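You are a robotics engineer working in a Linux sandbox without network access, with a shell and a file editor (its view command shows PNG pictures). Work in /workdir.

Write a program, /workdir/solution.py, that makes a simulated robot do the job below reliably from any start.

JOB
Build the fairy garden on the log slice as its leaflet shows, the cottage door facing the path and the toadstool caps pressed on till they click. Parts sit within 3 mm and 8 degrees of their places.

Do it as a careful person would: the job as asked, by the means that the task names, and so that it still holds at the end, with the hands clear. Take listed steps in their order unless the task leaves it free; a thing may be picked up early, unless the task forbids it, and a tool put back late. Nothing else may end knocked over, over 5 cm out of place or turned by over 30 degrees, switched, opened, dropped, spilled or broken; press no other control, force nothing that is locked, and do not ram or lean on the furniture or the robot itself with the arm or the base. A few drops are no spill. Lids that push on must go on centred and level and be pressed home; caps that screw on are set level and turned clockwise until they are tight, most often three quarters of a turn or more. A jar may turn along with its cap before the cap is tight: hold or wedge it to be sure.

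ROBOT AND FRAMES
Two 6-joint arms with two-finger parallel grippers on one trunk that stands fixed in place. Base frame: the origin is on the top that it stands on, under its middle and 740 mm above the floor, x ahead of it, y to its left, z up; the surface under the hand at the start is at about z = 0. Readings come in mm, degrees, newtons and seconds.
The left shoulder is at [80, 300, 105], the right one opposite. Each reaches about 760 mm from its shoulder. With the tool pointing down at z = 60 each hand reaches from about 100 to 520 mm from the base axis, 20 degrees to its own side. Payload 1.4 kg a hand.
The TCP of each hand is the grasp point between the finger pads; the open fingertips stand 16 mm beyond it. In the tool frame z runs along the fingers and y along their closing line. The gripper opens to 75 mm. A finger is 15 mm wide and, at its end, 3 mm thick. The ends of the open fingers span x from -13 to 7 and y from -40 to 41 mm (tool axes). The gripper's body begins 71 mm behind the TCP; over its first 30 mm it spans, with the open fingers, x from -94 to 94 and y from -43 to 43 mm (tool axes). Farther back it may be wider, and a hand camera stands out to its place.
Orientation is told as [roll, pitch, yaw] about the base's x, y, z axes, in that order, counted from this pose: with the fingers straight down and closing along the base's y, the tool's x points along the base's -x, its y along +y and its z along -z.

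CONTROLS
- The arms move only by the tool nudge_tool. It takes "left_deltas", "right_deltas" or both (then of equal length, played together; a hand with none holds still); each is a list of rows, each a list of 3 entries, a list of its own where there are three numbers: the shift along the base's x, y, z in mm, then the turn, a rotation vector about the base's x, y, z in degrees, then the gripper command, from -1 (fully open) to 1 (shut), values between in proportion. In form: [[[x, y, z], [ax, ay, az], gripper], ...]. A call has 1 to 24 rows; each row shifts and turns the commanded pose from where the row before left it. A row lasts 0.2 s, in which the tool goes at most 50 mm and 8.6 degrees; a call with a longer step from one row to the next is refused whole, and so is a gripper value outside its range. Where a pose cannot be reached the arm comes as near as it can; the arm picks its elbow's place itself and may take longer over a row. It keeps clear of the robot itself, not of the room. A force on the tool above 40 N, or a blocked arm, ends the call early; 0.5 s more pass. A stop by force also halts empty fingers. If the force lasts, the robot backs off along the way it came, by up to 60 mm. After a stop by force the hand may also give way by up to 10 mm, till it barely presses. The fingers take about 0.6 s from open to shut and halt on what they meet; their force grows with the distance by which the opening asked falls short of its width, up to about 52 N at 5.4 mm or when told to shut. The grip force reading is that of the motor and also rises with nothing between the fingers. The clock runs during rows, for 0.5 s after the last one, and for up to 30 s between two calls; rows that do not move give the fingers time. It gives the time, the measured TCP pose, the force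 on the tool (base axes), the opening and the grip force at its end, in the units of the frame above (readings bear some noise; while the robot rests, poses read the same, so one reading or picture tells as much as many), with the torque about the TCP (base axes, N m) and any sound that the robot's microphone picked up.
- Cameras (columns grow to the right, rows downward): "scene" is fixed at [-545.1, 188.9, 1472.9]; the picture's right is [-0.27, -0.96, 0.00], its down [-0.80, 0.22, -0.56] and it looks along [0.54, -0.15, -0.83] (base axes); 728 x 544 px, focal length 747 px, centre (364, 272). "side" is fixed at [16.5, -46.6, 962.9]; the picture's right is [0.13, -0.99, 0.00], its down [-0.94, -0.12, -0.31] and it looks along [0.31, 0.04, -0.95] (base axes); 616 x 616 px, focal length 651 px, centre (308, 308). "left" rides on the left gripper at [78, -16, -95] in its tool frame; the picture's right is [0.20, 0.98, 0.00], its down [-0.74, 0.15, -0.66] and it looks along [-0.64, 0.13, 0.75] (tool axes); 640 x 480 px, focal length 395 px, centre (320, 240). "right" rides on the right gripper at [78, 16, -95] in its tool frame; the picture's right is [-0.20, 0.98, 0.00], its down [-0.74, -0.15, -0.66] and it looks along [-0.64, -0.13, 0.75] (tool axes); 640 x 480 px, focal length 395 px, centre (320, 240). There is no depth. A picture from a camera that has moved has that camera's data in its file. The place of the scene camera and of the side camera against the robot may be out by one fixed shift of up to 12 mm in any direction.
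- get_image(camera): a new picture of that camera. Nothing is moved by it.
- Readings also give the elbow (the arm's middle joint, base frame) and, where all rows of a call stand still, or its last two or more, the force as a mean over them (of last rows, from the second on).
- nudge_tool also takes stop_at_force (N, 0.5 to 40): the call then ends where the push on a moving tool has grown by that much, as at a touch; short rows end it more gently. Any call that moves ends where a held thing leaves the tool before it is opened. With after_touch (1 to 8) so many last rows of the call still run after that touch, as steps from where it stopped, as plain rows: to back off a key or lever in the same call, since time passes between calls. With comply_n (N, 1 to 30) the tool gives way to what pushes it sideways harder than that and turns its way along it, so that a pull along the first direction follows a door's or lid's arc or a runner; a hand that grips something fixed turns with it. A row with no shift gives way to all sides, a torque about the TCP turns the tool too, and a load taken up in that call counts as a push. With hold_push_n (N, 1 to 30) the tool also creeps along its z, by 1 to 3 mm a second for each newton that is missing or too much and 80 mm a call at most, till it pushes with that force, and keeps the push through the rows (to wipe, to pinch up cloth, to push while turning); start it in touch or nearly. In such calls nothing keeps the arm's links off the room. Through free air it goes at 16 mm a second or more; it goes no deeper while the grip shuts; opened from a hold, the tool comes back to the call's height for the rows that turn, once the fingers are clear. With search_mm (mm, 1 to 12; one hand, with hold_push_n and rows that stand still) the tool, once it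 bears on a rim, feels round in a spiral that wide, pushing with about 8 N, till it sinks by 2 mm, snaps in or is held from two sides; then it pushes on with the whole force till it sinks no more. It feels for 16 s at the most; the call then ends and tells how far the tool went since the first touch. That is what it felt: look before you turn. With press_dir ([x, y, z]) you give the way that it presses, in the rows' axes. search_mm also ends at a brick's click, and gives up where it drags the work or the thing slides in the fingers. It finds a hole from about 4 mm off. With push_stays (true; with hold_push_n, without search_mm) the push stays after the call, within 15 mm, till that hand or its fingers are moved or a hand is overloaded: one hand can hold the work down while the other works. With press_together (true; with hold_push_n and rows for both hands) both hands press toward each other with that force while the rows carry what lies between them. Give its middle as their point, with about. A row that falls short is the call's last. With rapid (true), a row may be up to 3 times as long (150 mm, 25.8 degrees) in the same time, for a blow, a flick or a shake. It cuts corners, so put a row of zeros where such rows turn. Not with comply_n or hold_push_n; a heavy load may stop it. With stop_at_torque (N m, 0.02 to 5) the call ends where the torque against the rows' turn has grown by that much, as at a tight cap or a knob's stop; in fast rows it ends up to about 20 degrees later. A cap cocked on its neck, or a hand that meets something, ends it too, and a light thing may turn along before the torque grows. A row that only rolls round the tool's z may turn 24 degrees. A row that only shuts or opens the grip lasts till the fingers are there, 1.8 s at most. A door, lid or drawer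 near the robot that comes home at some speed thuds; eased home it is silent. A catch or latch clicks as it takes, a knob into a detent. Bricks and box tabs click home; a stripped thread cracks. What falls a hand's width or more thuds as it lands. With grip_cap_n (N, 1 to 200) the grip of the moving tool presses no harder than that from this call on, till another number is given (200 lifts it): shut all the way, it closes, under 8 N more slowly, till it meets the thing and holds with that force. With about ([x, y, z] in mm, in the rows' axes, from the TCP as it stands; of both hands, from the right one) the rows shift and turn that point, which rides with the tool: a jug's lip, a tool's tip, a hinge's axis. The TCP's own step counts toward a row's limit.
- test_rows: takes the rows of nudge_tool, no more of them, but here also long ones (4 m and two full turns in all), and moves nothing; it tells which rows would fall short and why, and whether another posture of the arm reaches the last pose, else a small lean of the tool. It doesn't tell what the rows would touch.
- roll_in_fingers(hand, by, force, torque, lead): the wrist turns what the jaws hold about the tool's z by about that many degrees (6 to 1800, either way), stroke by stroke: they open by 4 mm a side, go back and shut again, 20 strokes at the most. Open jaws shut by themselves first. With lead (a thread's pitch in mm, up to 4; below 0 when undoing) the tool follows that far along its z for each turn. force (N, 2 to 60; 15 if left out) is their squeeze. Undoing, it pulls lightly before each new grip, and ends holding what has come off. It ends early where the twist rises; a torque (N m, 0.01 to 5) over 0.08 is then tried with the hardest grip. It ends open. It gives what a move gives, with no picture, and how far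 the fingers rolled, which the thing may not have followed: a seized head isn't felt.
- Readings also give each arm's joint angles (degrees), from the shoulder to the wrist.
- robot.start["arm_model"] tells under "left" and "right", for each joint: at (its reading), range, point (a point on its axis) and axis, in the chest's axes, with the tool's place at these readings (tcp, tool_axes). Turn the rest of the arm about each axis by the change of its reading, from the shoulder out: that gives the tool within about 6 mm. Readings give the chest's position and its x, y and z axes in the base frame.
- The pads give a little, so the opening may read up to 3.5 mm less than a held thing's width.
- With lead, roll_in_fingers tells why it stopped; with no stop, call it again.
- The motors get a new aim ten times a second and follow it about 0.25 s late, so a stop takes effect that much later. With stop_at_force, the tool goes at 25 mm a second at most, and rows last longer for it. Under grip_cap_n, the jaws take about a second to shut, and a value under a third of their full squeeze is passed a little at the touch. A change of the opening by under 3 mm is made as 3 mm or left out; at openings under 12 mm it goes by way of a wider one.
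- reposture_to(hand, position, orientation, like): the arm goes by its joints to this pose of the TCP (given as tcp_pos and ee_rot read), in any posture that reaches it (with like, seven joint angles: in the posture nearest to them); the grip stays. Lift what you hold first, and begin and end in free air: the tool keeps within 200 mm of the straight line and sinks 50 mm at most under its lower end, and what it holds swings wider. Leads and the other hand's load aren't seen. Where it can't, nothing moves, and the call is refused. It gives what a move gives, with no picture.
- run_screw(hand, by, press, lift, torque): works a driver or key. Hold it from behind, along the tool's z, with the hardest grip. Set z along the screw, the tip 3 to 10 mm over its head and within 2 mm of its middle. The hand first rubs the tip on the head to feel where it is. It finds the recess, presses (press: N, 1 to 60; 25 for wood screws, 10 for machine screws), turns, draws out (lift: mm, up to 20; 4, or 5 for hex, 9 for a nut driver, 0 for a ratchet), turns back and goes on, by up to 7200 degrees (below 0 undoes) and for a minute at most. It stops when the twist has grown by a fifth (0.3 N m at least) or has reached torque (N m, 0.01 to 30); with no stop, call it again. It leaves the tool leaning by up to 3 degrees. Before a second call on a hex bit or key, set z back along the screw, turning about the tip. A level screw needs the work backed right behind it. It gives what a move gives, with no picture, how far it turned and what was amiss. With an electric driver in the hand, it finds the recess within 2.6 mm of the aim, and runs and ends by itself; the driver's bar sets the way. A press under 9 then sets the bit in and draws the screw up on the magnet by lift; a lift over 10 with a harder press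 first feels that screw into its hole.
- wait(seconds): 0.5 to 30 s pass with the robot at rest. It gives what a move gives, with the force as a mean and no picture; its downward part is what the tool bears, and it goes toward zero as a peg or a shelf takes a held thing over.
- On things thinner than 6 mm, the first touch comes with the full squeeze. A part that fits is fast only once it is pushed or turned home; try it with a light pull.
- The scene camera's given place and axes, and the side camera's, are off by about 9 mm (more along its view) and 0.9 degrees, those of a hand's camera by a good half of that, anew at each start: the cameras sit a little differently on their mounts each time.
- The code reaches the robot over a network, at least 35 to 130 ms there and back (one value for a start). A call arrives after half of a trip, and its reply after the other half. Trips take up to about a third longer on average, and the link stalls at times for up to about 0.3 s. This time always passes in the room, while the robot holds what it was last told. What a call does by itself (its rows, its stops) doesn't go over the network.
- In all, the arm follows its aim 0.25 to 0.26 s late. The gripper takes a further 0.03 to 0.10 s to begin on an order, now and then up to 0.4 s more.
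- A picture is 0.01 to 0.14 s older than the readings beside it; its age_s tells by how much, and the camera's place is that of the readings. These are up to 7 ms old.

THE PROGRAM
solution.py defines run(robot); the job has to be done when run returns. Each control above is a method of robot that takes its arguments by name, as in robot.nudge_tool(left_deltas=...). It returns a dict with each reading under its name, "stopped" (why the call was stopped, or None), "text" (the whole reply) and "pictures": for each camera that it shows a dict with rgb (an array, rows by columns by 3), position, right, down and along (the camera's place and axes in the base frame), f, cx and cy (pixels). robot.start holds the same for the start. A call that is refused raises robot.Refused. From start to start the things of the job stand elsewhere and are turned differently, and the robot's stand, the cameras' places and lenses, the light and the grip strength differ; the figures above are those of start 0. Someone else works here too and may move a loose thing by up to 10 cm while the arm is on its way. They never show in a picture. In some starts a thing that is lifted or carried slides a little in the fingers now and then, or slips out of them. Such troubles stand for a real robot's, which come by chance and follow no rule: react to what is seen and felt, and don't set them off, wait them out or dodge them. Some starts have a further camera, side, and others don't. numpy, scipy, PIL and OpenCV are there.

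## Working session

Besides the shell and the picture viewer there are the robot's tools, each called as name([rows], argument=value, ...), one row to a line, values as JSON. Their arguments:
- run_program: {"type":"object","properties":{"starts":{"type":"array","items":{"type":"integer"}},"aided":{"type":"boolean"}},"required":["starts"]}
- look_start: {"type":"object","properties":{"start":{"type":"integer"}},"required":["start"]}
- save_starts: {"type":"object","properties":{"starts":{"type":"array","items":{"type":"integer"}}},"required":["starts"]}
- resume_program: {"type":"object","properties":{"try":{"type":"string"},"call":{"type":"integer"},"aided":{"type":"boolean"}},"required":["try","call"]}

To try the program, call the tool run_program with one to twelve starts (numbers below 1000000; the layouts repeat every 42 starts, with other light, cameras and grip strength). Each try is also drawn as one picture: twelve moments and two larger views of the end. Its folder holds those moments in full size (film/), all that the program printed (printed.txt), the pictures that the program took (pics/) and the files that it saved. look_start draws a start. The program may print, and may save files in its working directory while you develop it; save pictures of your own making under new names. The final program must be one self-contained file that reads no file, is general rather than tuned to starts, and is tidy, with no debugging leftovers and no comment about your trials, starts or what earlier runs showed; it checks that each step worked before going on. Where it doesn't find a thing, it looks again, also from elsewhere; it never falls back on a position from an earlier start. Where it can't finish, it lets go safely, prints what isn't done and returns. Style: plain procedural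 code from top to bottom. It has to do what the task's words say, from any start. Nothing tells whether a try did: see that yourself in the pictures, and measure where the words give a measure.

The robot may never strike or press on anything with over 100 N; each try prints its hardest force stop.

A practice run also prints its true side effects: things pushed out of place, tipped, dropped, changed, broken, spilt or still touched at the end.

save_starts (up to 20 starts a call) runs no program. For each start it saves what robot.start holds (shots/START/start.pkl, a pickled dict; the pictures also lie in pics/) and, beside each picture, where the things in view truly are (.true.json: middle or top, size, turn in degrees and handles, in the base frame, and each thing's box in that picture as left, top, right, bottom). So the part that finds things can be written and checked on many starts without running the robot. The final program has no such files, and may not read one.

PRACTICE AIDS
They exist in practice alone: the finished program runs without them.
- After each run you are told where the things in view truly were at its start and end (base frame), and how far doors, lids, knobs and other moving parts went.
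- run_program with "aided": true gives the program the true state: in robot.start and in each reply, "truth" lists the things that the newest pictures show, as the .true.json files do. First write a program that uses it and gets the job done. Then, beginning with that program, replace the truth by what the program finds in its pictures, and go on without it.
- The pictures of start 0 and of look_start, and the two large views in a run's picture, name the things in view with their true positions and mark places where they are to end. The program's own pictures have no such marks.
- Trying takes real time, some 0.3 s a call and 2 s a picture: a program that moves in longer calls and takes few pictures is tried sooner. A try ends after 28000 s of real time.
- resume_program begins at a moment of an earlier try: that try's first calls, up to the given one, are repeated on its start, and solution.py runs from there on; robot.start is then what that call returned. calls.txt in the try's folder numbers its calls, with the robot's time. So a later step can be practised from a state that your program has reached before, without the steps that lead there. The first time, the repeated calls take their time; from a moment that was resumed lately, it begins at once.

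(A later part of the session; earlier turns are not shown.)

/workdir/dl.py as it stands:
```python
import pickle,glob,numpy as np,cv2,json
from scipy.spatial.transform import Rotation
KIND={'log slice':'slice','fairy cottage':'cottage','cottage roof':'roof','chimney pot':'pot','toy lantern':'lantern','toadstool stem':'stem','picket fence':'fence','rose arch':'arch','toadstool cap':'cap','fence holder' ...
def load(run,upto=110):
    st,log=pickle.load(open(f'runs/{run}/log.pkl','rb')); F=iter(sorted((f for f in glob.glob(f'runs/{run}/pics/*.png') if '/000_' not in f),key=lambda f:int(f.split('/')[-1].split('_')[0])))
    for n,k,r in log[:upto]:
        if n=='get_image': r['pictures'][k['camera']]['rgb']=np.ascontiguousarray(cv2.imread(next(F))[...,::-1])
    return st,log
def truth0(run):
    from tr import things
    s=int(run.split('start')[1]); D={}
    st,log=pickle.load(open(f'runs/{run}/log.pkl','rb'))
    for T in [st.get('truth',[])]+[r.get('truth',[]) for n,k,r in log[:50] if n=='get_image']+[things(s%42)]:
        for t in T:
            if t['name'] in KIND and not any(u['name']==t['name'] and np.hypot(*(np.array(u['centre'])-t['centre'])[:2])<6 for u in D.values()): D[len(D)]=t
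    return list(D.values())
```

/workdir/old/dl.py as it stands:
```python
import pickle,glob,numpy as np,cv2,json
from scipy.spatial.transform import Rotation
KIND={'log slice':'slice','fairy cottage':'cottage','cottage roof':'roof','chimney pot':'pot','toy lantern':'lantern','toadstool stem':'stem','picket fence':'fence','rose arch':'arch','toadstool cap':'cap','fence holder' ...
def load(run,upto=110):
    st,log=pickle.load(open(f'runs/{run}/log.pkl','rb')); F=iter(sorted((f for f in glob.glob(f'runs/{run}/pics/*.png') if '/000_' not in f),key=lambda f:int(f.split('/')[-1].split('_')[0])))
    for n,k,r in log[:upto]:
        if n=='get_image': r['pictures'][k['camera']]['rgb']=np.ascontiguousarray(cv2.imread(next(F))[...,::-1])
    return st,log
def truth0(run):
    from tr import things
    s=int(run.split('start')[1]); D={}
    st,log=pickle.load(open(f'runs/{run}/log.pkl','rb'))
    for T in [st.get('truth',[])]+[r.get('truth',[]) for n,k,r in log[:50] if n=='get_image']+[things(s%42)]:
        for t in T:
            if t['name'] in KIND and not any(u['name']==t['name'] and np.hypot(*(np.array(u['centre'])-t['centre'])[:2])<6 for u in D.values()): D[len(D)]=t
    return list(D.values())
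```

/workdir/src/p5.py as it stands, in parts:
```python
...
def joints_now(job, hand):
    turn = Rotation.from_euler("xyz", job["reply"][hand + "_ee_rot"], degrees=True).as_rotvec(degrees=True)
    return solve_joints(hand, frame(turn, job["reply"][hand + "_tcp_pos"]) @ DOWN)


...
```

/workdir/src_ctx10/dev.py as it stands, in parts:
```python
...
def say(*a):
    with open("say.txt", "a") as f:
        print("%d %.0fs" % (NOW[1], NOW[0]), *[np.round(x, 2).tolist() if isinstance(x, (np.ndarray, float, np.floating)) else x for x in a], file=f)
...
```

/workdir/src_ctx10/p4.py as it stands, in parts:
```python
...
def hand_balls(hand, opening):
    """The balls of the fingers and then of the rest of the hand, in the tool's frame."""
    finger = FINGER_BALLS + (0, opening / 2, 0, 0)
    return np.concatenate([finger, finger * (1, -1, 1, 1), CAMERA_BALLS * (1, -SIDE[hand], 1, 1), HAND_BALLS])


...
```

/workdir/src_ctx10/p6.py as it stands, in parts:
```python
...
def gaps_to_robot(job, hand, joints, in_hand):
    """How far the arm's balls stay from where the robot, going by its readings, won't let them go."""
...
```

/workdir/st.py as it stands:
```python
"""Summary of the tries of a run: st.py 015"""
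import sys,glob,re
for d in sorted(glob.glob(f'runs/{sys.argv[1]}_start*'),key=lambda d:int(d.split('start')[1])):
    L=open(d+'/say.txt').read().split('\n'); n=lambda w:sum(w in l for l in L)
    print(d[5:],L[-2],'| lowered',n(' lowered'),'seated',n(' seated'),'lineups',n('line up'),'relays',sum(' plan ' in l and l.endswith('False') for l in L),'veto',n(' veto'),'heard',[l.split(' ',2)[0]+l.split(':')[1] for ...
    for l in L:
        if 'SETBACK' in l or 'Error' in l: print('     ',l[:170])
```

run_program(starts=[700040,840003,840008,840009,840010,840011,840014,840016,840017,840018,840019,840020])

```text
start 700040: the program ran to its end; ended at 864 s after 758 calls; force stops 0; side effects: none; picture: runs/027_start700040/film.png
truly, at the start (base frame, mm): log slice middle [290.0, -58.0, 23.0], turned 89.0 degrees; fairy cottage middle [291.0, -437.0, 30.0], turned -97.0 degrees; cottage roof middle [241.0, -284.0, 19.0], turned -153.0 degrees; chimney pot middle [328.0, 234.0, 17.0], turned 83.0 degrees; toy lantern middle [249.0, 269.0, 49.0], turned -90.0 degrees; toadstool stem middle [125.0, 12.0, 24.0], turned -51.0 degrees; toadstool stem middle [190.0, 184.0, 24.0], turned 9.0 degrees; toadstool stem middle [149.0, 148.0, 24.0], turned -40.0 degrees; picket fence middle [336.0, -300.0, 31.0], turned -71.0 degrees; picket fence middle [377.0, -286.0, 31.0], turned -71.0 degrees; rose arch middle [419.0, -272.0, 50.0], turned -71.0 degrees; toadstool cap middle [447.0, -83.0, 10.0], turned -92.0 degrees; toadstool cap middle [436.0, 223.0, 10.0], turned -13.0 degrees; toadstool cap middle [399.0, 124.0, 10.0], turned 16.0 degrees; fence holder middle [377.0, -286.0, 10.0], turned -71.0 degrees; peg holder middle [249.0, 185.0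, 10.0], turned -90.0 degrees
truly, at the end (base frame, mm): log slice middle [290.0, -58.0, 23.0], turned 89.0 degrees; fairy cottage middle [239.0, -57.0, 58.0], turned 89.0 degrees; cottage roof middle [238.0, -57.0, 99.0], turned -91.0 degrees; chimney pot middle [238.0, -58.0, 125.0], turned 20.0 degrees; toy lantern middle [297.0, -2.0, 67.0], turned -166.0 degrees; toadstool stem middle [229.0, -127.0, 51.0], turned -22.0 degrees; toadstool stem middle [239.0, 19.0, 51.0], turned 74.0 degrees; toadstool stem middle [283.0, -142.0, 51.0], turned -75.0 degrees; picket fence middle [348.0, -125.0, 49.0], turned 61.0 degrees; picket fence middle [350.0, 7.0, 49.0], turned 117.0 degrees; rose arch middle [378.0, -59.0, 68.0], turned -91.0 degrees; toadstool cap middle [239.0, 19.0, 76.0], turned -76.0 degrees; toadstool cap middle [229.0, -127.0, 76.0], turned -58.0 degrees; toadstool cap middle [283.0, -142.0, 76.0], turned 1.0 degrees; peg holder middle [249.0, 186.0, 10.0], turned -90.0 degrees; fence holder middle [377.0, -286.0, 10.0], turned -71.0 degrees
The garden is built.

start 840003: the program ran to its end; ended at 1040 s after 854 calls; force stops 0; side effects: none; picture: runs/027_start840003/film.png
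truly, at the start (base frame, mm): log slice middle [304.0, -253.0, 23.0], turned -94.0 degrees; fairy cottage middle [132.0, -374.0, 30.0], turned -104.0 degrees; cottage roof middle [100.0, -620.0, 19.0], turned 9.0 degrees; chimney pot middle [297.0, -8.0, 17.0], turned 93.0 degrees; toy lantern middle [118.0, 55.0, 49.0], turned -87.0 degrees; toadstool stem middle [427.0, -21.0, 24.0], turned 82.0 degrees; toadstool stem middle [390.0, -52.0, 24.0], turned 0.0 degrees; toadstool stem middle [292.0, -79.0, 24.0], turned 39.0 degrees; picket fence middle [305.0, -534.0, 31.0], turned -86.0 degrees; picket fence middle [349.0, -531.0, 31.0], turned -86.0 degrees; rose arch middle [393.0, -528.0, 50.0], turned -86.0 degrees; toadstool cap middle [502.0, 65.0, 10.0], turned -152.0 degrees; toadstool cap middle [353.0, 192.0, 10.0], turned -133.0 degrees; toadstool cap middle [247.0, 202.0, 10.0], turned 87.0 degrees; handle bar middle [382.0, 390.0, 32.0], turned -84.0 degrees; thumb nut middle [292.0, 370.0, 7.0], turned -90.0 degrees
truly, at the end (base frame, mm): log slice middle [303.0, -339.0, 23.0], turned -94.0 degrees; fairy cottage middle [355.0, -342.0, 58.0], turned -94.0 degrees; cottage roof middle [356.0, -342.0, 99.0], turned 86.0 degrees; chimney pot middle [356.0, -343.0, 125.0], turned 25.0 degrees; toy lantern middle [293.0, -394.0, 67.0], turned 132.0 degrees; toadstool stem middle [349.0, -418.0, 51.0], turned -34.0 degrees; toadstool stem middle [315.0, -255.0, 51.0], turned -37.0 degrees; toadstool stem middle [368.0, -273.0, 51.0], turned -92.0 degrees; picket fence middle [240.0, -400.0, 49.0], turned -67.0 degrees; picket fence middle [249.0, -269.0, 49.0], turned -122.0 degrees; rose arch middle [215.0, -333.0, 68.0], turned -94.0 degrees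; toadstool cap middle [349.0, -418.0, 76.0], turned -128.0 degrees; toadstool cap middle [315.0, -255.0, 76.0], turned 132.0 degrees; toadstool cap middle [368.0, -273.0, 76.0], turned -36.0 degrees; thumb nut middle [292.0, 370.0, 7.0], turned -90.0 degrees; thumb nut middle [292.0, 450.0, 7.0], turned -90.0 degrees
Setback: a move of the right hand ended early: out of reach
Setback: a move of the right hand ended early: out of reach
Setback: the stem slipped out of the fingers
The garden is built.

start 840008: the program ran to its end; ended at 824 s after 731 calls; force stops 0; side effects: none; picture: runs/027_start840008/film.png
truly, at the start (base frame, mm): log slice middle [343.0, 1.0, 23.0], turned -87.0 degrees; fairy cottage middle [113.0, 2.0, 30.0], turned 122.0 degrees; cottage roof middle [155.0, -157.0, 19.0], turned 36.0 degrees; chimney pot middle [198.0, 158.0, 17.0], turned 141.0 degrees; toy lantern middle [242.0, 389.0, 49.0], turned -90.0 degrees; toadstool stem middle [314.0, 475.0, 24.0], turned -22.0 degrees; toadstool stem middle [185.0, -74.0, 24.0], turned -99.0 degrees; toadstool stem middle [137.0, 335.0, 24.0], turned 66.0 degrees; picket fence middle [345.0, -230.0, 31.0], turned -108.0 degrees; picket fence middle [387.0, -243.0, 31.0], turned -108.0 degrees; rose arch middle [429.0, -257.0, 50.0], turned -108.0 degrees; toadstool cap middle [381.0, 236.0, 10.0], turned -96.0 degrees; toadstool cap middle [421.0, 464.0, 10.0], turned 137.0 degrees; toadstool cap middle [139.0, 160.0, 10.0], turned 87.0 degrees; fence holder middle [387.0, -243.0, 10.0], turned -108.0 degrees; thumb nut middle [292.0, 670.0, 7.0], turned -90.0 degrees
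truly, at the end (base frame, mm): log slice middle [343.0, 1.0, 23.0], turned -87.0 degrees; fairy cottage middle [394.0, 4.0, 58.0], turned -87.0 degrees; cottage roof middle [395.0, 5.0, 99.0], turned 93.0 degrees; chimney pot middle [394.0, 5.0, 125.0], turned 118.0 degrees; toy lantern middle [340.0, -56.0, 67.0], turned 166.0 degrees; toadstool stem middle [344.0, 85.0, 51.0], turned -34.0 degrees; toadstool stem middle [398.0, 74.0, 51.0], turned -114.0 degrees; toadstool stem middle [399.0, -72.0, 51.0], turned -170.0 degrees; picket fence middle [279.0, 63.0, 49.0], turned -115.0 degrees; picket fence middle [287.0, -69.0, 49.0], turned -59.0 degrees; rose arch middle [254.0, -5.0, 68.0], turned -86.0 degrees; toadstool cap middle [398.0, 74.0, 76.0], turned -111.0 degrees; toadstool cap middle [344.0, 85.0, 76.0], turned 51.0 degrees; toadstool cap middle [399.0, -72.0, 76.0], turned -26.0 degrees; peg holder middle [242.0, 305.0, 10.0], turned -90.0 degrees; fence holder middle [384.0, -244.0, 10.0], turned -109.0 degrees
The garden is built.

start 840009: the program ran to its end; ended at 835 s after 694 calls; force stops 0; side effects: none; picture: runs/027_start840009/film.png
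truly, at the start (base frame, mm): log slice middle [236.0, 9.0, 23.0], turned 91.0 degrees; fairy cottage middle [414.0, 88.0, 30.0], turned -19.0 degrees; cottage roof middle [203.0, -196.0, 19.0], turned 174.0 degrees; chimney pot middle [423.0, 211.0, 17.0], turned -168.0 degrees; toy lantern middle [259.0, 373.0, 49.0], turned -92.0 degrees; toadstool stem middle [315.0, 351.0, 24.0], turned 18.0 degrees; toadstool stem middle [406.0, 277.0, 24.0], turned -107.0 degrees; toadstool stem middle [378.0, 391.0, 24.0], turned -162.0 degrees; picket fence middle [344.0, -191.0, 31.0], turned -94.0 degrees; picket fence middle [388.0, -195.0, 31.0], turned -94.0 degrees; rose arch middle [432.0, -198.0, 50.0], turned -94.0 degrees; toadstool cap middle [41.0, 122.0, 10.0], turned -14.0 degrees; toadstool cap middle [448.0, 359.0, 10.0], turned 107.0 degrees; toadstool cap middle [343.0, 249.0, 10.0], turned -40.0 degrees; fence holder middle [388.0, -195.0, 10.0], turned -94.0 degrees; peg holder middle [256.0, 289.0, 10.0], turned -92.0 degrees
truly, at the end (base frame, mm): log slice middle [236.0, 9.0, 23.0], turned 91.0 degrees; fairy cottage middle [183.0, 8.0, 58.0], turned 91.0 degrees; cottage roof middle [183.0, 8.0, 99.0], turned -89.0 degrees; chimney pot middle [183.0, 8.0, 125.0], turned 150.0 degrees; toy lantern middle [241.0, 66.0, 67.0], turned -168.0 degrees; toadstool stem middle [177.0, -62.0, 51.0], turned -41.0 degrees; toadstool stem middle [182.0, 84.0, 51.0], turned -67.0 degrees; toadstool stem middle [231.0, -75.0, 51.0], turned 142.0 degrees; picket fence middle [295.0, -55.0, 49.0], turned -117.0 degrees; picket fence middle [293.0, 77.0, 49.0], turned -61.0 degrees; rose arch middle [324.0, 10.0, 68.0], turned -89.0 degrees; toadstool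 cap middle [182.0, 84.0, 76.0], turned -12.0 degrees; toadstool cap middle [177.0, -62.0, 76.0], turned 22.0 degrees; toadstool cap middle [231.0, -75.0, 76.0], turned -71.0 degrees; peg holder middle [256.0, 289.0, 10.0], turned -91.0 degrees; fence holder middle [387.0, -195.0, 10.0], turned -95.0 degrees
The garden is built.

start 840010: the program ran to its end; ended at 856 s after 773 calls; force stops 0; side effects: none; picture: runs/027_start840010/film.png
truly, at the start (base frame, mm): log slice middle [330.0, -62.0, 23.0], turned -93.0 degrees; fairy cottage middle [631.0, -256.0, 30.0], turned -23.0 degrees; cottage roof middle [265.0, -347.0, 19.0], turned -52.0 degrees; chimney pot middle [429.0, 175.0, 17.0], turned 173.0 degrees; toy lantern middle [239.0, 289.0, 49.0], turned -91.0 degrees; toadstool stem middle [329.0, 168.0, 24.0], turned -28.0 degrees; toadstool stem middle [143.0, 115.0, 24.0], turned 167.0 degrees; toadstool stem middle [404.0, 341.0, 24.0], turned 93.0 degrees; picket fence middle [344.0, -272.0, 31.0], turned -94.0 degrees; picket fence middle [388.0, -275.0, 31.0], turned -94.0 degrees; rose arch middle [432.0, -278.0, 50.0], turned -94.0 degrees; toadstool cap middle [335.0, 368.0, 10.0], turned -122.0 degrees; toadstool cap middle [379.0, 215.0, 10.0], turned -133.0 degrees; toadstool cap middle [139.0, -137.0, 10.0], turned 65.0 degrees; fence holder middle [388.0, -275.0, 10.0], turned -94.0 degrees; peg holder middle [237.0, 205.0, 10.0], turned -91.0 degrees
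truly, at the end (base frame, mm): log slice middle [330.0, -62.0, 23.0], turned -93.0 degrees; fairy cottage middle [382.0, -65.0, 58.0], turned -92.0 degrees; cottage roof middle [382.0, -65.0, 99.0], turned 88.0 degrees; chimney pot middle [382.0, -65.0, 125.0], turned 155.0 degrees; toy lantern middle [322.0, -118.0, 67.0], turned 179.0 degrees; toadstool stem middle [340.0, 21.0, 51.0], turned -4.0 degrees; toadstool stem middle [378.0, -140.0, 51.0], turned 62.0 degrees; toadstool stem middle [394.0, 5.0, 51.0], turned 19.0 degrees; picket fence middle [275.0, 7.0, 49.0], turned -121.0 degrees; picket fence middle [268.0, -125.0, 49.0], turned -65.0 degrees; rose arch middle [242.0, -58.0, 68.0], turned -93.0 degrees; toadstool cap middle [340.0, 21.0, 76.0], turned -156.0 degrees; toadstool cap middle [394.0, 5.0, 76.0], turned -167.0 degrees; toadstool cap middle [378.0, -140.0, 76.0], turned 47.0 degrees; peg holder middle [237.0, 205.0, 10.0], turned -91.0 degrees; fence holder middle [387.0, -275.0, 10.0], turned -94.0 degrees
The garden is built.

start 840011: the program ran to its end; ended at 854 s after 733 calls; force stops 0; side effects: none; picture: runs/027_start840011/film.png
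truly, at the start (base frame, mm): log slice middle [254.0, -85.0, 23.0], turned -74.0 degrees; fairy cottage middle [187.0, -324.0, 30.0], turned 121.0 degrees; cottage roof middle [350.0, -441.0, 19.0], turned 99.0 degrees; chimney pot middle [402.0, 202.0, 17.0], turned 158.0 degrees; toy lantern middle [219.0, 310.0, 49.0], turned -93.0 degrees; toadstool stem middle [363.0, 197.0, 24.0], turned -48.0 degrees; toadstool stem middle [118.0, 147.0, 24.0], turned -15.0 degrees; toadstool stem middle [511.0, 152.0, 24.0], turned 144.0 degrees; picket fence middle [364.0, -309.0, 31.0], turned -100.0 degrees; picket fence middle [407.0, -317.0, 31.0], turned -100.0 degrees; rose arch middle [451.0, -325.0, 50.0], turned -100.0 degrees; toadstool cap middle [452.0, 66.0, 10.0], turned -165.0 degrees; toadstool cap middle [437.0, 139.0, 10.0], turned 107.0 degrees; toadstool cap middle [509.0, 215.0, 10.0], turned -127.0 degrees; fence holder middle [407.0, -317.0, 10.0], turned -100.0 degrees; peg holder middle [215.0, 227.0, 10.0], turned -93.0 degrees
truly, at the end (base frame, mm): log slice middle [254.0, -85.0, 23.0], turned -74.0 degrees; fairy cottage middle [303.0, -70.0, 58.0], turned -74.0 degrees; cottage roof middle [304.0, -70.0, 99.0], turned -74.0 degrees; chimney pot middle [304.0, -70.0, 125.0], turned 83.0 degrees; toy lantern middle [264.0, -140.0, 67.0], turned 151.0 degrees; toadstool stem middle [236.0, -3.0, 51.0], turned -149.0 degrees; toadstool stem middle [325.0, -144.0, 51.0], turned -122.0 degrees; toadstool stem middle [292.0, -1.0, 51.0], turned 76.0 degrees; picket fence middle [178.0, -38.0, 49.0], turned -102.0 degrees; picket fence middle [215.0, -165.0, 49.0], turned -46.0 degrees; rose arch middle [169.0, -110.0, 68.0], turned -74.0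 degrees; toadstool cap middle [325.0, -144.0, 76.0], turned 170.0 degrees; toadstool cap middle [292.0, -1.0, 76.0], turned 67.0 degrees; toadstool cap middle [236.0, -3.0, 76.0], turned -154.0 degrees; peg holder middle [215.0, 227.0, 10.0], turned -93.0 degrees; fence holder middle [407.0, -316.0, 10.0], turned -101.0 degrees
The garden is built.

start 840014: the program ran to its end; ended at 801 s after 789 calls; force stops 0; side effects: none; picture: runs/027_start840014/film.png
truly, at the start (base frame, mm): log slice middle [307.0, 127.0, 23.0], turned -134.0 degrees; fairy cottage middle [240.0, -134.0, 30.0], turned 151.0 degrees; cottage roof middle [46.0, 141.0, 19.0], turned 89.0 degrees; chimney pot middle [471.0, 225.0, 17.0], turned 141.0 degrees; toy lantern middle [517.0, 483.0, 49.0], turned -133.0 degrees; toadstool stem middle [375.0, 290.0, 24.0], turned 23.0 degrees; toadstool stem middle [469.0, 299.0, 24.0], turned 159.0 degrees; toadstool stem middle [292.0, 479.0, 24.0], turned -34.0 degrees; picket fence middle [97.0, -40.0, 31.0], turned -130.0 degrees; picket fence middle [131.0, -68.0, 31.0], turned -130.0 degrees; rose arch middle [165.0, -96.0, 50.0], turned -130.0 degrees; toadstool cap middle [337.0, 570.0, 10.0], turned -20.0 degrees; toadstool cap middle [566.0, 213.0, 10.0], turned -114.0 degrees; toadstool cap middle [578.0, 349.0, 10.0], turned -39.0 degrees; fence holder middle [131.0, -68.0, 10.0], turned -130.0 degrees; peg holder middle [460.0, 421.0, 10.0], turned -133.0 degrees
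truly, at the end (base frame, mm): log slice middle [307.0, 127.0, 23.0], turned -134.0 degrees; fairy cottage middle [345.0, 91.0, 58.0], turned -135.0 degrees; cottage roof middle [344.0, 92.0, 99.0], turned 45.0 degrees; chimney pot middle [344.0, 92.0, 125.0], turned 124.0 degrees; toy lantern middle [264.0, 91.0, 67.0], turned 164.0 degrees; toadstool stem middle [371.0, 183.0, 51.0], turned 6.0 degrees; toadstool stem middle [291.0, 37.0, 51.0], turned 60.0 degrees; toadstool stem middle [399.0, 135.0, 51.0], turned -4.0 degrees; picket fence middle [311.0, 216.0, 49.0], turned 18.0 degrees; picket fence middle [218.0, 121.0, 49.0], turned -107.0 degrees; rose arch middle [244.0, 189.0, 68.0], turned -134.0 degrees; toadstool cap middle [399.0, 135.0, 76.0], turned -67.0 degrees; toadstool cap middle [291.0, 37.0, 76.0], turned -112.0 degrees; toadstool cap middle [371.0, 183.0, 76.0], turned -63.0 degrees; peg holder middle [460.0, 421.0, 10.0], turned -133.0 degrees; fence holder middle [130.0, -68.0, 10.0], turned -130.0 degrees
The garden is built.

start 840016: the program ran to its end; ended at 1042 s after 885 calls; force stops 0; side effects: none; picture: runs/027_start840016/film.png
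truly, at the start (base frame, mm): log slice middle [327.0, -36.0, 23.0], turned -85.0 degrees; fairy cottage middle [85.0, 90.0, 30.0], turned 147.0 degrees; cottage roof middle [203.0, -284.0, 19.0], turned -32.0 degrees; chimney pot middle [313.0, 134.0, 17.0], turned 64.0 degrees; toy lantern middle [258.0, 352.0, 49.0], turned -91.0 degrees; toadstool stem middle [399.0, 297.0, 24.0], turned -24.0 degrees; toadstool stem middle [198.0, 121.0, 24.0], turned 107.0 degrees; toadstool stem middle [96.0, 168.0, 24.0], turned -152.0 degrees; picket fence middle [338.0, -253.0, 31.0], turned -102.0 degrees; picket fence middle [381.0, -262.0, 31.0], turned -102.0 degrees; rose arch middle [424.0, -271.0, 50.0], turned -102.0 degrees; toadstool cap middle [415.0, 189.0, 10.0], turned 156.0 degrees; toadstool cap middle [402.0, 411.0, 10.0], turned -81.0 degrees; toadstool cap middle [161.0, 288.0, 10.0], turned -140.0 degrees; fence holder middle [381.0, -262.0, 10.0], turned -102.0 degrees; peg holder middle [256.0, 268.0, 10.0], turned -91.0 degrees
truly, at the end (base frame, mm): log slice middle [327.0, -36.0, 23.0], turned -85.0 degrees; fairy cottage middle [379.0, -32.0, 58.0], turned -85.0 degrees; cottage roof middle [378.0, -32.0, 99.0], turned 95.0 degrees; chimney pot middle [378.0, -32.0, 125.0], turned 37.0 degrees; toy lantern middle [326.0, -93.0, 67.0], turned -100.0 degrees; toadstool stem middle [327.0, 48.0, 51.0], turned -36.0 degrees; toadstool stem middle [382.0, 38.0, 51.0], turned 88.0 degrees; toadstool stem middle [386.0, -108.0, 51.0], turned -176.0 degrees; picket fence middle [263.0, 25.0, 49.0], turned -113.0 degrees; picket fence middle [274.0, -107.0, 49.0], turned -57.0 degrees; rose arch middle [240.0, -44.0, 68.0], turned -85.0 degrees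; toadstool cap middle [382.0, 38.0, 76.0], turned 147.0 degrees; toadstool cap middle [327.0, 48.0, 76.0], turned -62.0 degrees; toadstool cap middle [386.0, -108.0, 76.0], turned 122.0 degrees; peg holder middle [256.0, 268.0, 10.0], turned -91.0 degrees; fence holder middle [380.0, -263.0, 10.0], turned -102.0 degrees
Setback: a move of the left hand ended early: out of reach
Setback: a move of the left hand ended early: out of reach
Setback: the left arm would meet the robot itself
Setback: a move of the left hand ended early: out of reach
The garden is built.

start 840017: the program ran to its end; ended at 986 s after 852 calls; force stops 0; side effects: none; picture: runs/027_start840017/film.png
truly, at the start (base frame, mm): log slice middle [387.0, 129.0, 23.0], turned 137.0 degrees; fairy cottage middle [134.0, 176.0, 30.0], turned 55.0 degrees; cottage roof middle [112.0, 32.0, 19.0], turned -40.0 degrees; chimney pot middle [688.0, 456.0, 17.0], turned 160.0 degrees; toy lantern middle [588.0, 457.0, 49.0], turned -135.0 degrees; toadstool stem middle [431.0, 404.0, 24.0], turned -89.0 degrees; toadstool stem middle [356.0, 502.0, 24.0], turned 136.0 degrees; toadstool stem middle [260.0, 310.0, 24.0], turned 91.0 degrees; picket fence middle [185.0, -38.0, 31.0], turned -114.0 degrees; picket fence middle [225.0, -57.0, 31.0], turned -114.0 degrees; rose arch middle [265.0, -75.0, 50.0], turned -114.0 degrees; toadstool cap middle [552.0, 205.0, 10.0], turned -91.0 degrees; toadstool cap middle [663.0, 234.0, 10.0], turned 170.0 degrees; toadstool cap middle [764.0, 423.0, 10.0], turned 33.0 degrees; peg holder middle [528.0, 398.0, 10.0], turned -135.0 degrees; fence holder middle [225.0, -57.0, 10.0], turned -114.0 degrees
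truly, at the end (base frame, mm): log slice middle [387.0, 129.0, 23.0], turned 137.0 degrees; fairy cottage middle [352.0, 91.0, 58.0], turned 137.0 degrees; cottage roof middle [352.0, 91.0, 99.0], turned -43.0 degrees; chimney pot middle [351.0, 91.0, 125.0], turned 110.0 degrees; toy lantern middle [350.0, 172.0, 67.0], turned 160.0 degrees; toadstool stem middle [445.0, 67.0, 51.0], turned -177.0 degrees; toadstool stem middle [398.0, 38.0, 51.0], turned 92.0 degrees; toadstool stem middle [296.0, 143.0, 51.0], turned 155.0 degrees; picket fence middle [476.0, 128.0, 49.0], turned -71.0 degrees; picket fence middle [379.0, 217.0, 49.0], turned 164.0 degrees; rose arch middle [448.0, 193.0, 68.0], turned -43.0 degrees; toadstool cap middle [398.0, 38.0, 76.0], turned -104.0 degrees; toadstool cap middle [445.0, 67.0, 76.0], turned 112.0 degrees; toadstool cap middle [296.0, 143.0, 76.0], turned 20.0 degrees; fence holder middle [225.0, -56.0, 10.0], turned -114.0 degrees; peg holder middle [528.0, 398.0, 10.0], turned -135.0 degrees
Setback: the cap isn't where it was
The garden is built.

start 840018: the program ran to its end; ended at 885 s after 764 calls; force stops 0; side effects: none; picture: runs/027_start840018/film.png
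truly, at the start (base frame, mm): log slice middle [349.0, -108.0, 23.0], turned -96.0 degrees; fairy cottage middle [182.0, -299.0, 30.0], turned 65.0 degrees; cottage roof middle [334.0, -441.0, 19.0], turned 80.0 degrees; chimney pot middle [158.0, 226.0, 17.0], turned 149.0 degrees; toy lantern middle [124.0, 171.0, 49.0], turned -78.0 degrees; toadstool stem middle [144.0, 338.0, 24.0], turned -179.0 degrees; toadstool stem middle [110.0, -82.0, 24.0], turned 56.0 degrees; toadstool stem middle [224.0, 50.0, 24.0], turned 6.0 degrees; picket fence middle [334.0, -334.0, 31.0], turned -92.0 degrees; picket fence middle [378.0, -336.0, 31.0], turned -92.0 degrees; rose arch middle [422.0, -338.0, 50.0], turned -92.0 degrees; toadstool cap middle [143.0, -219.0, 10.0], turned -123.0 degrees; toadstool cap middle [365.0, 181.0, 10.0], turned -36.0 degrees; toadstool cap middle [290.0, 405.0, 10.0], turned 111.0 degrees; fence holder middle [378.0, -336.0, 10.0], turned -92.0 degrees; handle bar middle [382.0, 590.0, 32.0], turned -84.0 degrees
truly, at the end (base frame, mm): log slice middle [349.0, -108.0, 23.0], turned -96.0 degrees; fairy cottage middle [400.0, -114.0, 58.0], turned -96.0 degrees; cottage roof middle [401.0, -114.0, 99.0], turned -96.0 degrees; chimney pot middle [401.0, -114.0, 125.0], turned 39.0 degrees; toy lantern middle [337.0, -163.0, 67.0], turned -124.0 degrees; toadstool stem middle [393.0, -189.0, 51.0], turned -68.0 degrees; toadstool stem middle [364.0, -25.0, 51.0], turned 19.0 degrees; toadstool stem middle [416.0, -44.0, 51.0], turned 55.0 degrees; picket fence middle [298.0, -35.0, 49.0], turned 56.0 degrees; picket fence middle [283.0, -167.0, 49.0], turned -68.0 degrees; rose arch middle [261.0, -99.0, 68.0], turned -96.0 degrees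; toadstool cap middle [393.0, -189.0, 76.0], turned -115.0 degrees; toadstool cap middle [416.0, -44.0, 76.0], turned -72.0 degrees; toadstool cap middle [364.0, -25.0, 76.0], turned 61.0 degrees; fence holder middle [378.0, -337.0, 10.0], turned -92.0 degrees; thumb nut middle [292.0, 570.0, 7.0], turned -90.0 degrees
The garden is built.

start 840019: the program ran to its end; ended at 1152 s after 871 calls; force stops 0; side effects: none; picture: runs/027_start840019/film.png
truly, at the start (base frame, mm): log slice middle [222.0, -77.0, 23.0], turned -25.0 degrees; fairy cottage middle [439.0, -209.0, 30.0], turned 118.0 degrees; cottage roof middle [249.0, -351.0, 19.0], turned 92.0 degrees; chimney pot middle [411.0, 249.0, 17.0], turned -138.0 degrees; toy lantern middle [255.0, 301.0, 49.0], turned -90.0 degrees; toadstool stem middle [334.0, 212.0, 24.0], turned -49.0 degrees; toadstool stem middle [126.0, 233.0, 24.0], turned -166.0 degrees; toadstool stem middle [190.0, 219.0, 8.0], turned 92.0 degrees; picket fence middle [341.0, -304.0, 31.0], turned -97.0 degrees; picket fence middle [384.0, -309.0, 31.0], turned -97.0 degrees; rose arch middle [428.0, -315.0, 50.0], turned -97.0 degrees; toadstool cap middle [416.0, -18.0, 10.0], turned 8.0 degrees; toadstool cap middle [413.0, 175.0, 10.0], turned 119.0 degrees; toadstool cap middle [57.0, 163.0, 10.0], turned 157.0 degrees; fence holder middle [384.0, -309.0, 10.0], turned -97.0 degrees; peg holder middle [255.0, 217.0, 10.0], turned -90.0 degrees
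truly, at the end (base frame, mm): log slice middle [222.0, -77.0, 23.0], turned -25.0 degrees; fairy cottage middle [243.0, -31.0, 58.0], turned -25.0 degrees; cottage roof middle [243.0, -31.0, 99.0], turned 155.0 degrees; chimney pot middle [243.0, -31.0, 125.0], turned 165.0 degrees; toy lantern middle [270.0, -106.0, 67.0], turned -87.0 degrees; toadstool stem middle [184.0, 7.0, 51.0], turned -107.0 degrees; toadstool stem middle [313.0, -63.0, 51.0], turned -129.0 degrees; toadstool stem middle [149.0, -36.0, 51.0], turned 170.0 degrees; picket fence middle [137.0, -103.0, 49.0], turned 127.0 degrees; picket fence middle [257.0, -159.0, 49.0], turned 2.0 degrees; rose arch middle [184.0, -157.0, 68.0], turned -25.0 degrees; toadstool cap middle [184.0, 7.0, 76.0], turned 53.0 degrees; toadstool cap middle [149.0, -36.0, 76.0], turned -157.0 degrees; toadstool cap middle [313.0, -63.0, 76.0], turned -64.0 degrees; peg holder middle [255.0, 217.0, 10.0], turned -90.0 degrees; fence holder middle [384.0, -309.0, 10.0], turned -97.0 degrees
Setback: a move of the left hand ended early: out of reach
Setback: the stem slipped out of the fingers
The garden is built.

start 840020: the program ran to its end; ended at 815 s after 735 calls; force stops 0; side effects: none; picture: runs/027_start840020/film.png
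truly, at the start (base frame, mm): log slice middle [349.0, -182.0, 23.0], turned -1.0 degrees; fairy cottage middle [216.0, -363.0, 30.0], turned -164.0 degrees; cottage roof middle [226.0, -498.0, 19.0], turned 84.0 degrees; chimney pot middle [454.0, 138.0, 17.0], turned -103.0 degrees; toy lantern middle [110.0, 145.0, 49.0], turned -69.0 degrees; toadstool stem middle [198.0, 256.0, 24.0], turned -76.0 degrees; toadstool stem middle [179.0, -216.0, 24.0], turned -143.0 degrees; toadstool stem middle [373.0, 63.0, 24.0], turned -29.0 degrees; picket fence middle [324.0, -383.0, 31.0], turned -87.0 degrees; picket fence middle [368.0, -380.0, 31.0], turned -87.0 degrees; rose arch middle [412.0, -378.0, 50.0], turned -87.0 degrees; toadstool cap middle [368.0, 4.0, 10.0], turned -3.0 degrees; toadstool cap middle [309.0, 120.0, 10.0], turned 12.0 degrees; toadstool cap middle [335.0, 189.0, 10.0], turned -71.0 degrees; fence holder middle [368.0, -380.0, 10.0], turned -87.0 degrees; handle bar middle [382.0, 490.0, 32.0], turned -84.0 degrees
truly, at the end (base frame, mm): log slice middle [349.0, -182.0, 23.0], turned -1.0 degrees; fairy cottage middle [349.0, -131.0, 58.0], turned -1.0 degrees; cottage roof middle [349.0, -130.0, 99.0], turned 179.0 degrees; chimney pot middle [349.0, -131.0, 125.0], turned -151.0 degrees; toy lantern middle [405.0, -189.0, 67.0], turned -146.0 degrees; toadstool stem middle [426.0, -132.0, 51.0], turned -61.0 degrees; toadstool stem middle [280.0, -120.0, 51.0], turned -8.0 degrees; toadstool stem middle [265.0, -174.0, 51.0], turned -4.0 degrees; picket fence middle [281.0, -240.0, 49.0], turned -29.0 degrees; picket fence middle [414.0, -243.0, 49.0], turned 26.0 degrees; rose arch middle [346.0, -270.0, 68.0], turned -1.0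 degrees; toadstool cap middle [280.0, -120.0, 76.0], turned -49.0 degrees; toadstool cap middle [265.0, -174.0, 76.0], turned -18.0 degrees; toadstool cap middle [426.0, -132.0, 76.0], turned -55.0 degrees; thumb nut middle [292.0, 470.0, 7.0], turned -90.0 degrees; fence holder middle [368.0, -380.0, 10.0], turned -87.0 degrees
The garden is built.
```

```bash
cd /workdir; python st.py 027; cat > t28.py <<'E'
import pickle,sys,glob
for d in sorted(glob.glob(f'runs/{sys.argv[1]}_start*')):
    st,log=pickle.load(open(d+'/log.pkl','rb')); L=open(d+'/say.txt').read().split('\n')
    for n,l in enumerate(L):
        if 'SETBACK' in l and 'out of reach' in l:
            i=int(l.split()[0]); h='left' if 'left' in l else 'right'; r=log[i-1][2]
            print(d,i); print('   ',*[x[:150] for x in L[n-3:n]],sep='\n    ')
            print('   ',log[i-2][0],log[i-2][2]['text'][:300] if log[i-2][0]=='test_rows' else '')
            print('   ',r[h+'_joint angles'],[ (k,v) for k,v in r.items() if 'reach' in k])
E
python t28.py 027
```

```text
027_start700040 758 864s cpu 79.55 | lowered 13 seated 10 lineups 56 relays 0 veto 0 heard []
027_start840003 854 1040s cpu 109.9 | lowered 14 seated 10 lineups 50 relays 0 veto 0 heard []
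      106 185s SETBACK a move of the right hand ended early: out of reach
      142 246s SETBACK a move of the right hand ended early: out of reach
      348 482s SETBACK the stem slipped out of the fingers
027_start840008 731 824s cpu 77.59 | lowered 13 seated 10 lineups 54 relays 0 veto 0 heard []
027_start840009 694 835s cpu 69.76 | lowered 13 seated 10 lineups 45 relays 0 veto 0 heard []
027_start840010 773 856s cpu 72.1 | lowered 14 seated 10 lineups 65 relays 0 veto 0 heard []
027_start840011 733 854s cpu 70.77 | lowered 13 seated 10 lineups 50 relays 0 veto 0 heard []
027_start840014 789 801s cpu 73.81 | lowered 16 seated 13 lineups 64 relays 0 veto 0 heard []
027_start840016 885 1042s cpu 87.12 | lowered 16 seated 12 lineups 63 relays 0 veto 1 heard []
      449 510s SETBACK a move of the left hand ended early: out of reach
      480 564s SETBACK a move of the left hand ended early: out of reach
      507 615s SETBACK the left arm would meet the robot itself
      514 625s SETBACK a move of the left hand ended early: out of reach
027_start840017 852 986s cpu 92.0 | lowered 16 seated 10 lineups 56 relays 0 veto 0 heard []
      474 533s SETBACK the cap isn't where it was
027_start840018 764 885s cpu 80.45 | lowered 14 seated 11 lineups 52 relays 1 veto 0 heard []
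027_start840019 871 1152s cpu 130.53 | lowered 13 seated 10 lineups 50 relays 2 veto 0 heard []
      283 374s SETBACK a move of the left hand ended early: out of reach
      324 448s SETBACK the stem slipped out of the fingers
027_start840020 735 815s cpu 70.73 | lowered 14 seated 11 lineups 54 relays 0 veto 0 heard []
runs/027_start840003 106
   
    96 175s travel right [[-27.0, -12.0, 125.0, 77.0, 95.0, -31.0], [-48.0, -24.0, 131.0, 79.0, 82.0, -34.0]]
    100 180s observe cottage 0.56 0.68 1.0 509 [0.15, -0.17, -0.19, 1.54, 1.63, 1.25]
    104 184s observe cottage 0.52 0.65 0.96 505 [0.02, -0.4, 0.15, 1.19, 0.59, 0.78]
    test_rows every row is in reach
    [-48.2, -23.4, 0.0, 136.5, 72.6, 82.4, -33.6] [('right hand out of reach, approached as far as the arm can', "row 2 (row 2: the arm would meet the robot's body; short by 6.0 mm and 0.0 degrees)")]
runs/027_start840003 142
   
    134 238s observe cottage 0.52 0.67 0.97 500 [0.34, -0.4, 0.13, 0.46, 1.27, 1.02]
    138 241s observe cottage 0.53 0.63 0.96 490 [0.17, -0.23, 0.27, 0.83, 0.98, 1.03]
    141 244s gripped cottage 50 53.0 [-0.09, 0.17, -0.0, -0.92, -0.09, 0.32]
    nudge_tool 
    [-61.3, -19.8, 0.0, 135.9, 73.1, 73.9, -46.6] [('right hand out of reach, approached as far as the arm can', "row 1 (row 1: the arm can't take that pose from this posture; short by 0.0 mm and 3.0 degrees)")]
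runs/027_start840016 449
   
    442 501s plan [159.25, 281.98, 9.5] left 1.66 32 -0.0 [0.0, 0.0, 0.0] True
    444 503s travel left [[-6.0, -28.0, 141.0, 70.0, 91.0, 36.0]]
    447 508s observe cap 0.7 0.9 1.0 123 [0.02, 0.07, 0.7, -1.47, -0.35, 2.49]
    test_rows every row is in reach
    [-5.8, -28.3, 0.0, 143.4, 67.1, 90.9, 36.4] [('left hand out of reach, approached as far as the arm can', "row 3 (row 3: the arm would meet the robot's body; short by 7.0 mm and 0.0 degrees)")]
runs/027_start840016 480
   
    471 544s travel right [[-20.0, -35.0, 95.0, 80.0, 90.0, 0.0]]
    474 554s travel left [[36.0, -20.0, 140.0, 72.0, 98.0, -41.0]]
    478 562s observe cap 0.72 0.94 1.0 119 [0.06, 0.1, -0.92, -1.63, 1.49, 3.1]
    test_rows every row is in reach
    [35.8, -20.2, 0.0, 142.6, 68.8, 98.4, -41.3] [('left hand out of reach, approached as far as the arm can', "row 4 (row 4: the arm would meet the robot's body; short by 6.0 mm and 0.0 degrees)")]
runs/027_start840016 514
   
    507 615s plan [158.4, 282.12, 9.5] left 3.86 32 -21.0 [0.0, 0.0, 0.0] True
    509 619s travel left [[-32.0, -16.0, 140.0, 74.0, 77.0, 39.0]]
    512 624s observe cap 0.7 0.9 1.0 115 [-0.05, 0.01, -0.39, -1.45, -1.24, 2.87]
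    test_rows every row is in reach
    [-31.7, -16.0, 0.0, 140.4, 73.4, 77.2, 39.0] [('left hand out of reach, approached as far as the arm can', "row 2 (row 2: the arm would meet the robot's body; short by 5.0 mm and 0.0 degrees)")]
runs/027_start840019 283
   
    273 357s plan [121.0, 231.78, 23.5] left 1.91 16 -0.0 [0.0, 0.0, 0.0] True
    276 361s travel left [[65.0, -16.0, 106.0, 70.0, 94.0, 19.0], [31.0, -32.0, 138.0, 74.0, 88.0, 27.0]]
    281 373s observe stem 0.59 0.7 1.0 170 [0.01, -0.02, 0.11, -0.36, 0.3, 2.29]
    test_rows every row is in reach
    [30.4, -31.9, 0.0, 140.5, 72.1, 88.2, 26.9] [('left hand out of reach, approached as far as the arm can', "row 3 (row 3: the arm would meet the robot's body; short by 4.0 mm and 0.0 degrees)")]
```

```bash
cd /workdir; cat > t29.py <<'E'
from off2 import *
def show(run,calls,h):
    st,log=pickle.load(open(f'runs/{run}/log.pkl','rb'))
    for i in calls:
        n,k,r=log[i-1]
        if n in('nudge_tool','test_rows'):
            R=k.get(h+'_deltas'); S=np.array([x[0]+x[1] for x in R]); print(i,n,len(R),S.sum(0),R[0][2],r.get(h+'_tcp_pos'),r.get(h+'_grip_width'),[v for kk,v in r.items() if 'reach' in kk], r['text'][:100] if n=='test_rows' else '')
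            if n=='nudge_tool':
                job={'reply':r,'refused':{h:[]}}; j=joints_now(job,h); g=gaps_to_robot(job,h,j,hand_balls(h,r[h+'_grip_width']))[:-3]; print('      gap',g.min().round(1),g.argmin(),hand_balls(h,40)[min(g.argmin(),len(hand_balls(h,40))-1)])
show('027_start840016',list(range(443,452))+list(range(472,482))+list(range(505,515))+list(range(530,560)),'left')
show('027_start840003',list(range(95,108)),'right')
E
python t29.py 2>&1 | grep -v Traceback | cut -c1-220
```

```text
443 nudge_tool 4 [0. 0. 0. 0. 0. 0.] -0.1266666666666667 [381.5, 42.0, 127.1] 42.1 [] 
      gap 45.0 0 [ 4.8 21.7 14.3  1.7]
444 test_rows 24 [-220.54  245.48  -67.81   -1.41   16.02   67.89] -1 None None [''] every row is in reach
445 nudge_tool 16 [-220.54  245.48  -67.81   -1.42   16.02   67.89] -0.1266666666666667 [162.3, 286.9, 58.6] 42.1 [] 
      gap 17.5 43 [ -7.5  34.  -59.   14. ]
448 test_rows 24 [ -3.14   0.31 -26.81   0.1    0.2    0.99] -1 None None [''] every row is in reach
449 nudge_tool 5 [ -3.14   0.31 -26.81   0.1    0.2    0.99] -0.1266666666666667 [159.7, 286.3, 49.0] 42.1 ["row 3 (row 3: the arm would meet the robot's body; short by 7.0 mm and 0.0 degrees)"] 
      gap 14.6 43 [ -7.5  34.  -59.   14. ]
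450 test_rows 24 [ 0.55 -0.03 41.98  0.   -0.   -0.  ] -1 None None [''] every row is in reach
451 nudge_tool 7 [ 0.55 -0.03 41.98  0.   -0.   -0.  ] -0.1266666666666667 [160.2, 286.9, 89.5] 42.1 [] 
      gap 15.1 43 [ -7.5  34.  -59.   14. ]
  File "/workdir/t29.py", line 10, in <module>
    show('027_start840016',list(range(443,452))+list(range(472,482))+list(range(505,515))+list(range(530,560)),'left')
    ~~~~^^^^^^^^^^^^^^^^^^^^^^^^^^^^^^^^^^^^^^^^^^^^^^^^^^^^^^^^^^^^^^^^^^^^^^^^^^^^^^^^^^^^^^^^^^^^^^^^^^^^^^^^^^^^^^
  File "/workdir/t29.py", line 7, in show
    R=k.get(h+'_deltas'); S=np.array([x[0]+x[1] for x in R]); print(i,n,len(R),S.sum(0),R[0][2],r.get(h+'_tcp_pos'),r.get(h+'_grip_width'),[v for kk,v in r.items() if 'reach' in kk], r['text'][:100] if n=='test_rows' els
                                                         ^
TypeError: 'NoneType' object is not iterable
```

```bash
cd /workdir; cat src/p4.py; awk '$1>=440 && $1<=560' runs/027_start840016/say.txt | grep "plan\|SETB\|gripped\|veto" | cut -c1-330
```

```text
# ---------------------------------------------------------------- the robot's bulk, as balls (x, y, z, radius)

FINGER_BALLS = np.concatenate([
    np.linspace((6.5 - front, front, z, front), (x + back, back, z, back), count) for z, x, front, back, count in (
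        (14.3, -6, 1.7, 1.6, 4), (10.5, -10, 2, 1.8, 4), (6, -14, 2.4, 2, 5), (1, -19, 2.8, 2.2, 5),
        (-5, -24, 3.3, 2.5, 5), (-12, -31, 4, 3, 5), (-21, -40, 6, 4, 5), (-32, -52, 9, 5, 5),
        (-45, -67, 12, 7, 5), (-59, -94, 14, 9, 6))])
HAND_BALLS = np.concatenate([np.c_[grid((-80, -55, -32, -8), (-30, 0, 30), [-78]), np.full(12, 16)],
                             np.linspace((-44, 0, -105, 32), (-44, 0, -185, 32), 4)])
CAMERA_BALLS = np.array([(0, 0, -115, 10), (22, 4, -113, 10), (44, 8, -110, 10), (64, 12, -107, 10),
                         (87, 18, -105, 22)])
LINK_BALLS = [np.linspace((0, 0, -85, 36), (10, 0, 0, 50), 3), np.linspace((0, 0, 45, 38), (0, 0, 264, 42), 6),
              np.linspace((-60, 0, 30, 38), (-60, 0, 245, 40), 6),
              np.array([(0, 0, 40, 36), (-45, 0, 74.5, 34), (-70, 0, 74.5, 38)])]
MAST_BALLS = np.concatenate([np.c_[grid((-17, 17), (-17, 17), (10, 32)), np.full(8, 25)], [(0, 0, 70, 38)],
                             np.linspace((0, 0, 100, 28), (-120, 0, 400, 28), 9)])


def hand_balls(hand, opening):
    """The balls of the fingers and then of the rest of the hand, in the tool's frame."""
    finger = FINGER_BALLS + (0, opening / 2, 0, 0)
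    return np.concatenate([finger, finger * (1, -1, 1, 1), CAMERA_BALLS * (1, -SIDE[hand], 1, 1), HAND_BALLS])


def arm_balls(hand, joints, errors, in_hand):
    """Centres and radii of the balls in the hand and then of the links from the wrist down, in the base frame."""
    links = true_links(hand, joints, errors)
    groups = [(links[..., 5, :, :] @ WRIST_TO_TCP, in_hand)]
    groups += [(links[..., index, :, :], LINK_BALLS[index]) for index in (3, 2, 1, 0)]
    return (np.concatenate([carry(pose, balls[:, :3]) for pose, balls in groups], -2),
            np.concatenate([balls[:, 3] for _, balls in groups]))
442 501s plan [159.25, 281.98, 9.5] left 1.66 32 -0.0 [0.0, 0.0, 0.0] True
449 510s SETBACK a move of the left hand ended early: out of reach
469 541s plan [158.77, 281.89, 9.5] left 2.16 32 -12.0 [0.0, 0.0, 0.0] True
480 564s SETBACK a move of the left hand ended early: out of reach
502 602s plan [158.4, 282.12, 9.5] left 3.72 32 6.0 [0.0, 0.0, 0.0] True
507 615s veto left [[-19.7, -34.62, 94.52, 80.2, 90.49, 0.23], [16.78, -34.32, 142.76, 69.63, 86.53, -45.57]] left hand would fall short: row 24 (row 24: the arm would meet the robot's body; short by 9.0 mm and 3.0 degrees; no clear posture reaches the last pose from here; it does with the tool turned by [-7.0, 13.0, -1.0] degre
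507 615s SETBACK the left arm would meet the robot itself
507 615s plan [158.4, 282.12, 9.5] left 3.86 32 -21.0 [0.0, 0.0, 0.0] True
514 625s SETBACK a move of the left hand ended early: out of reach
547 689s plan [401.68, 401.53, 9.5] left 1.0 32 15.0 [0.0, 0.0, 0.0] True
```

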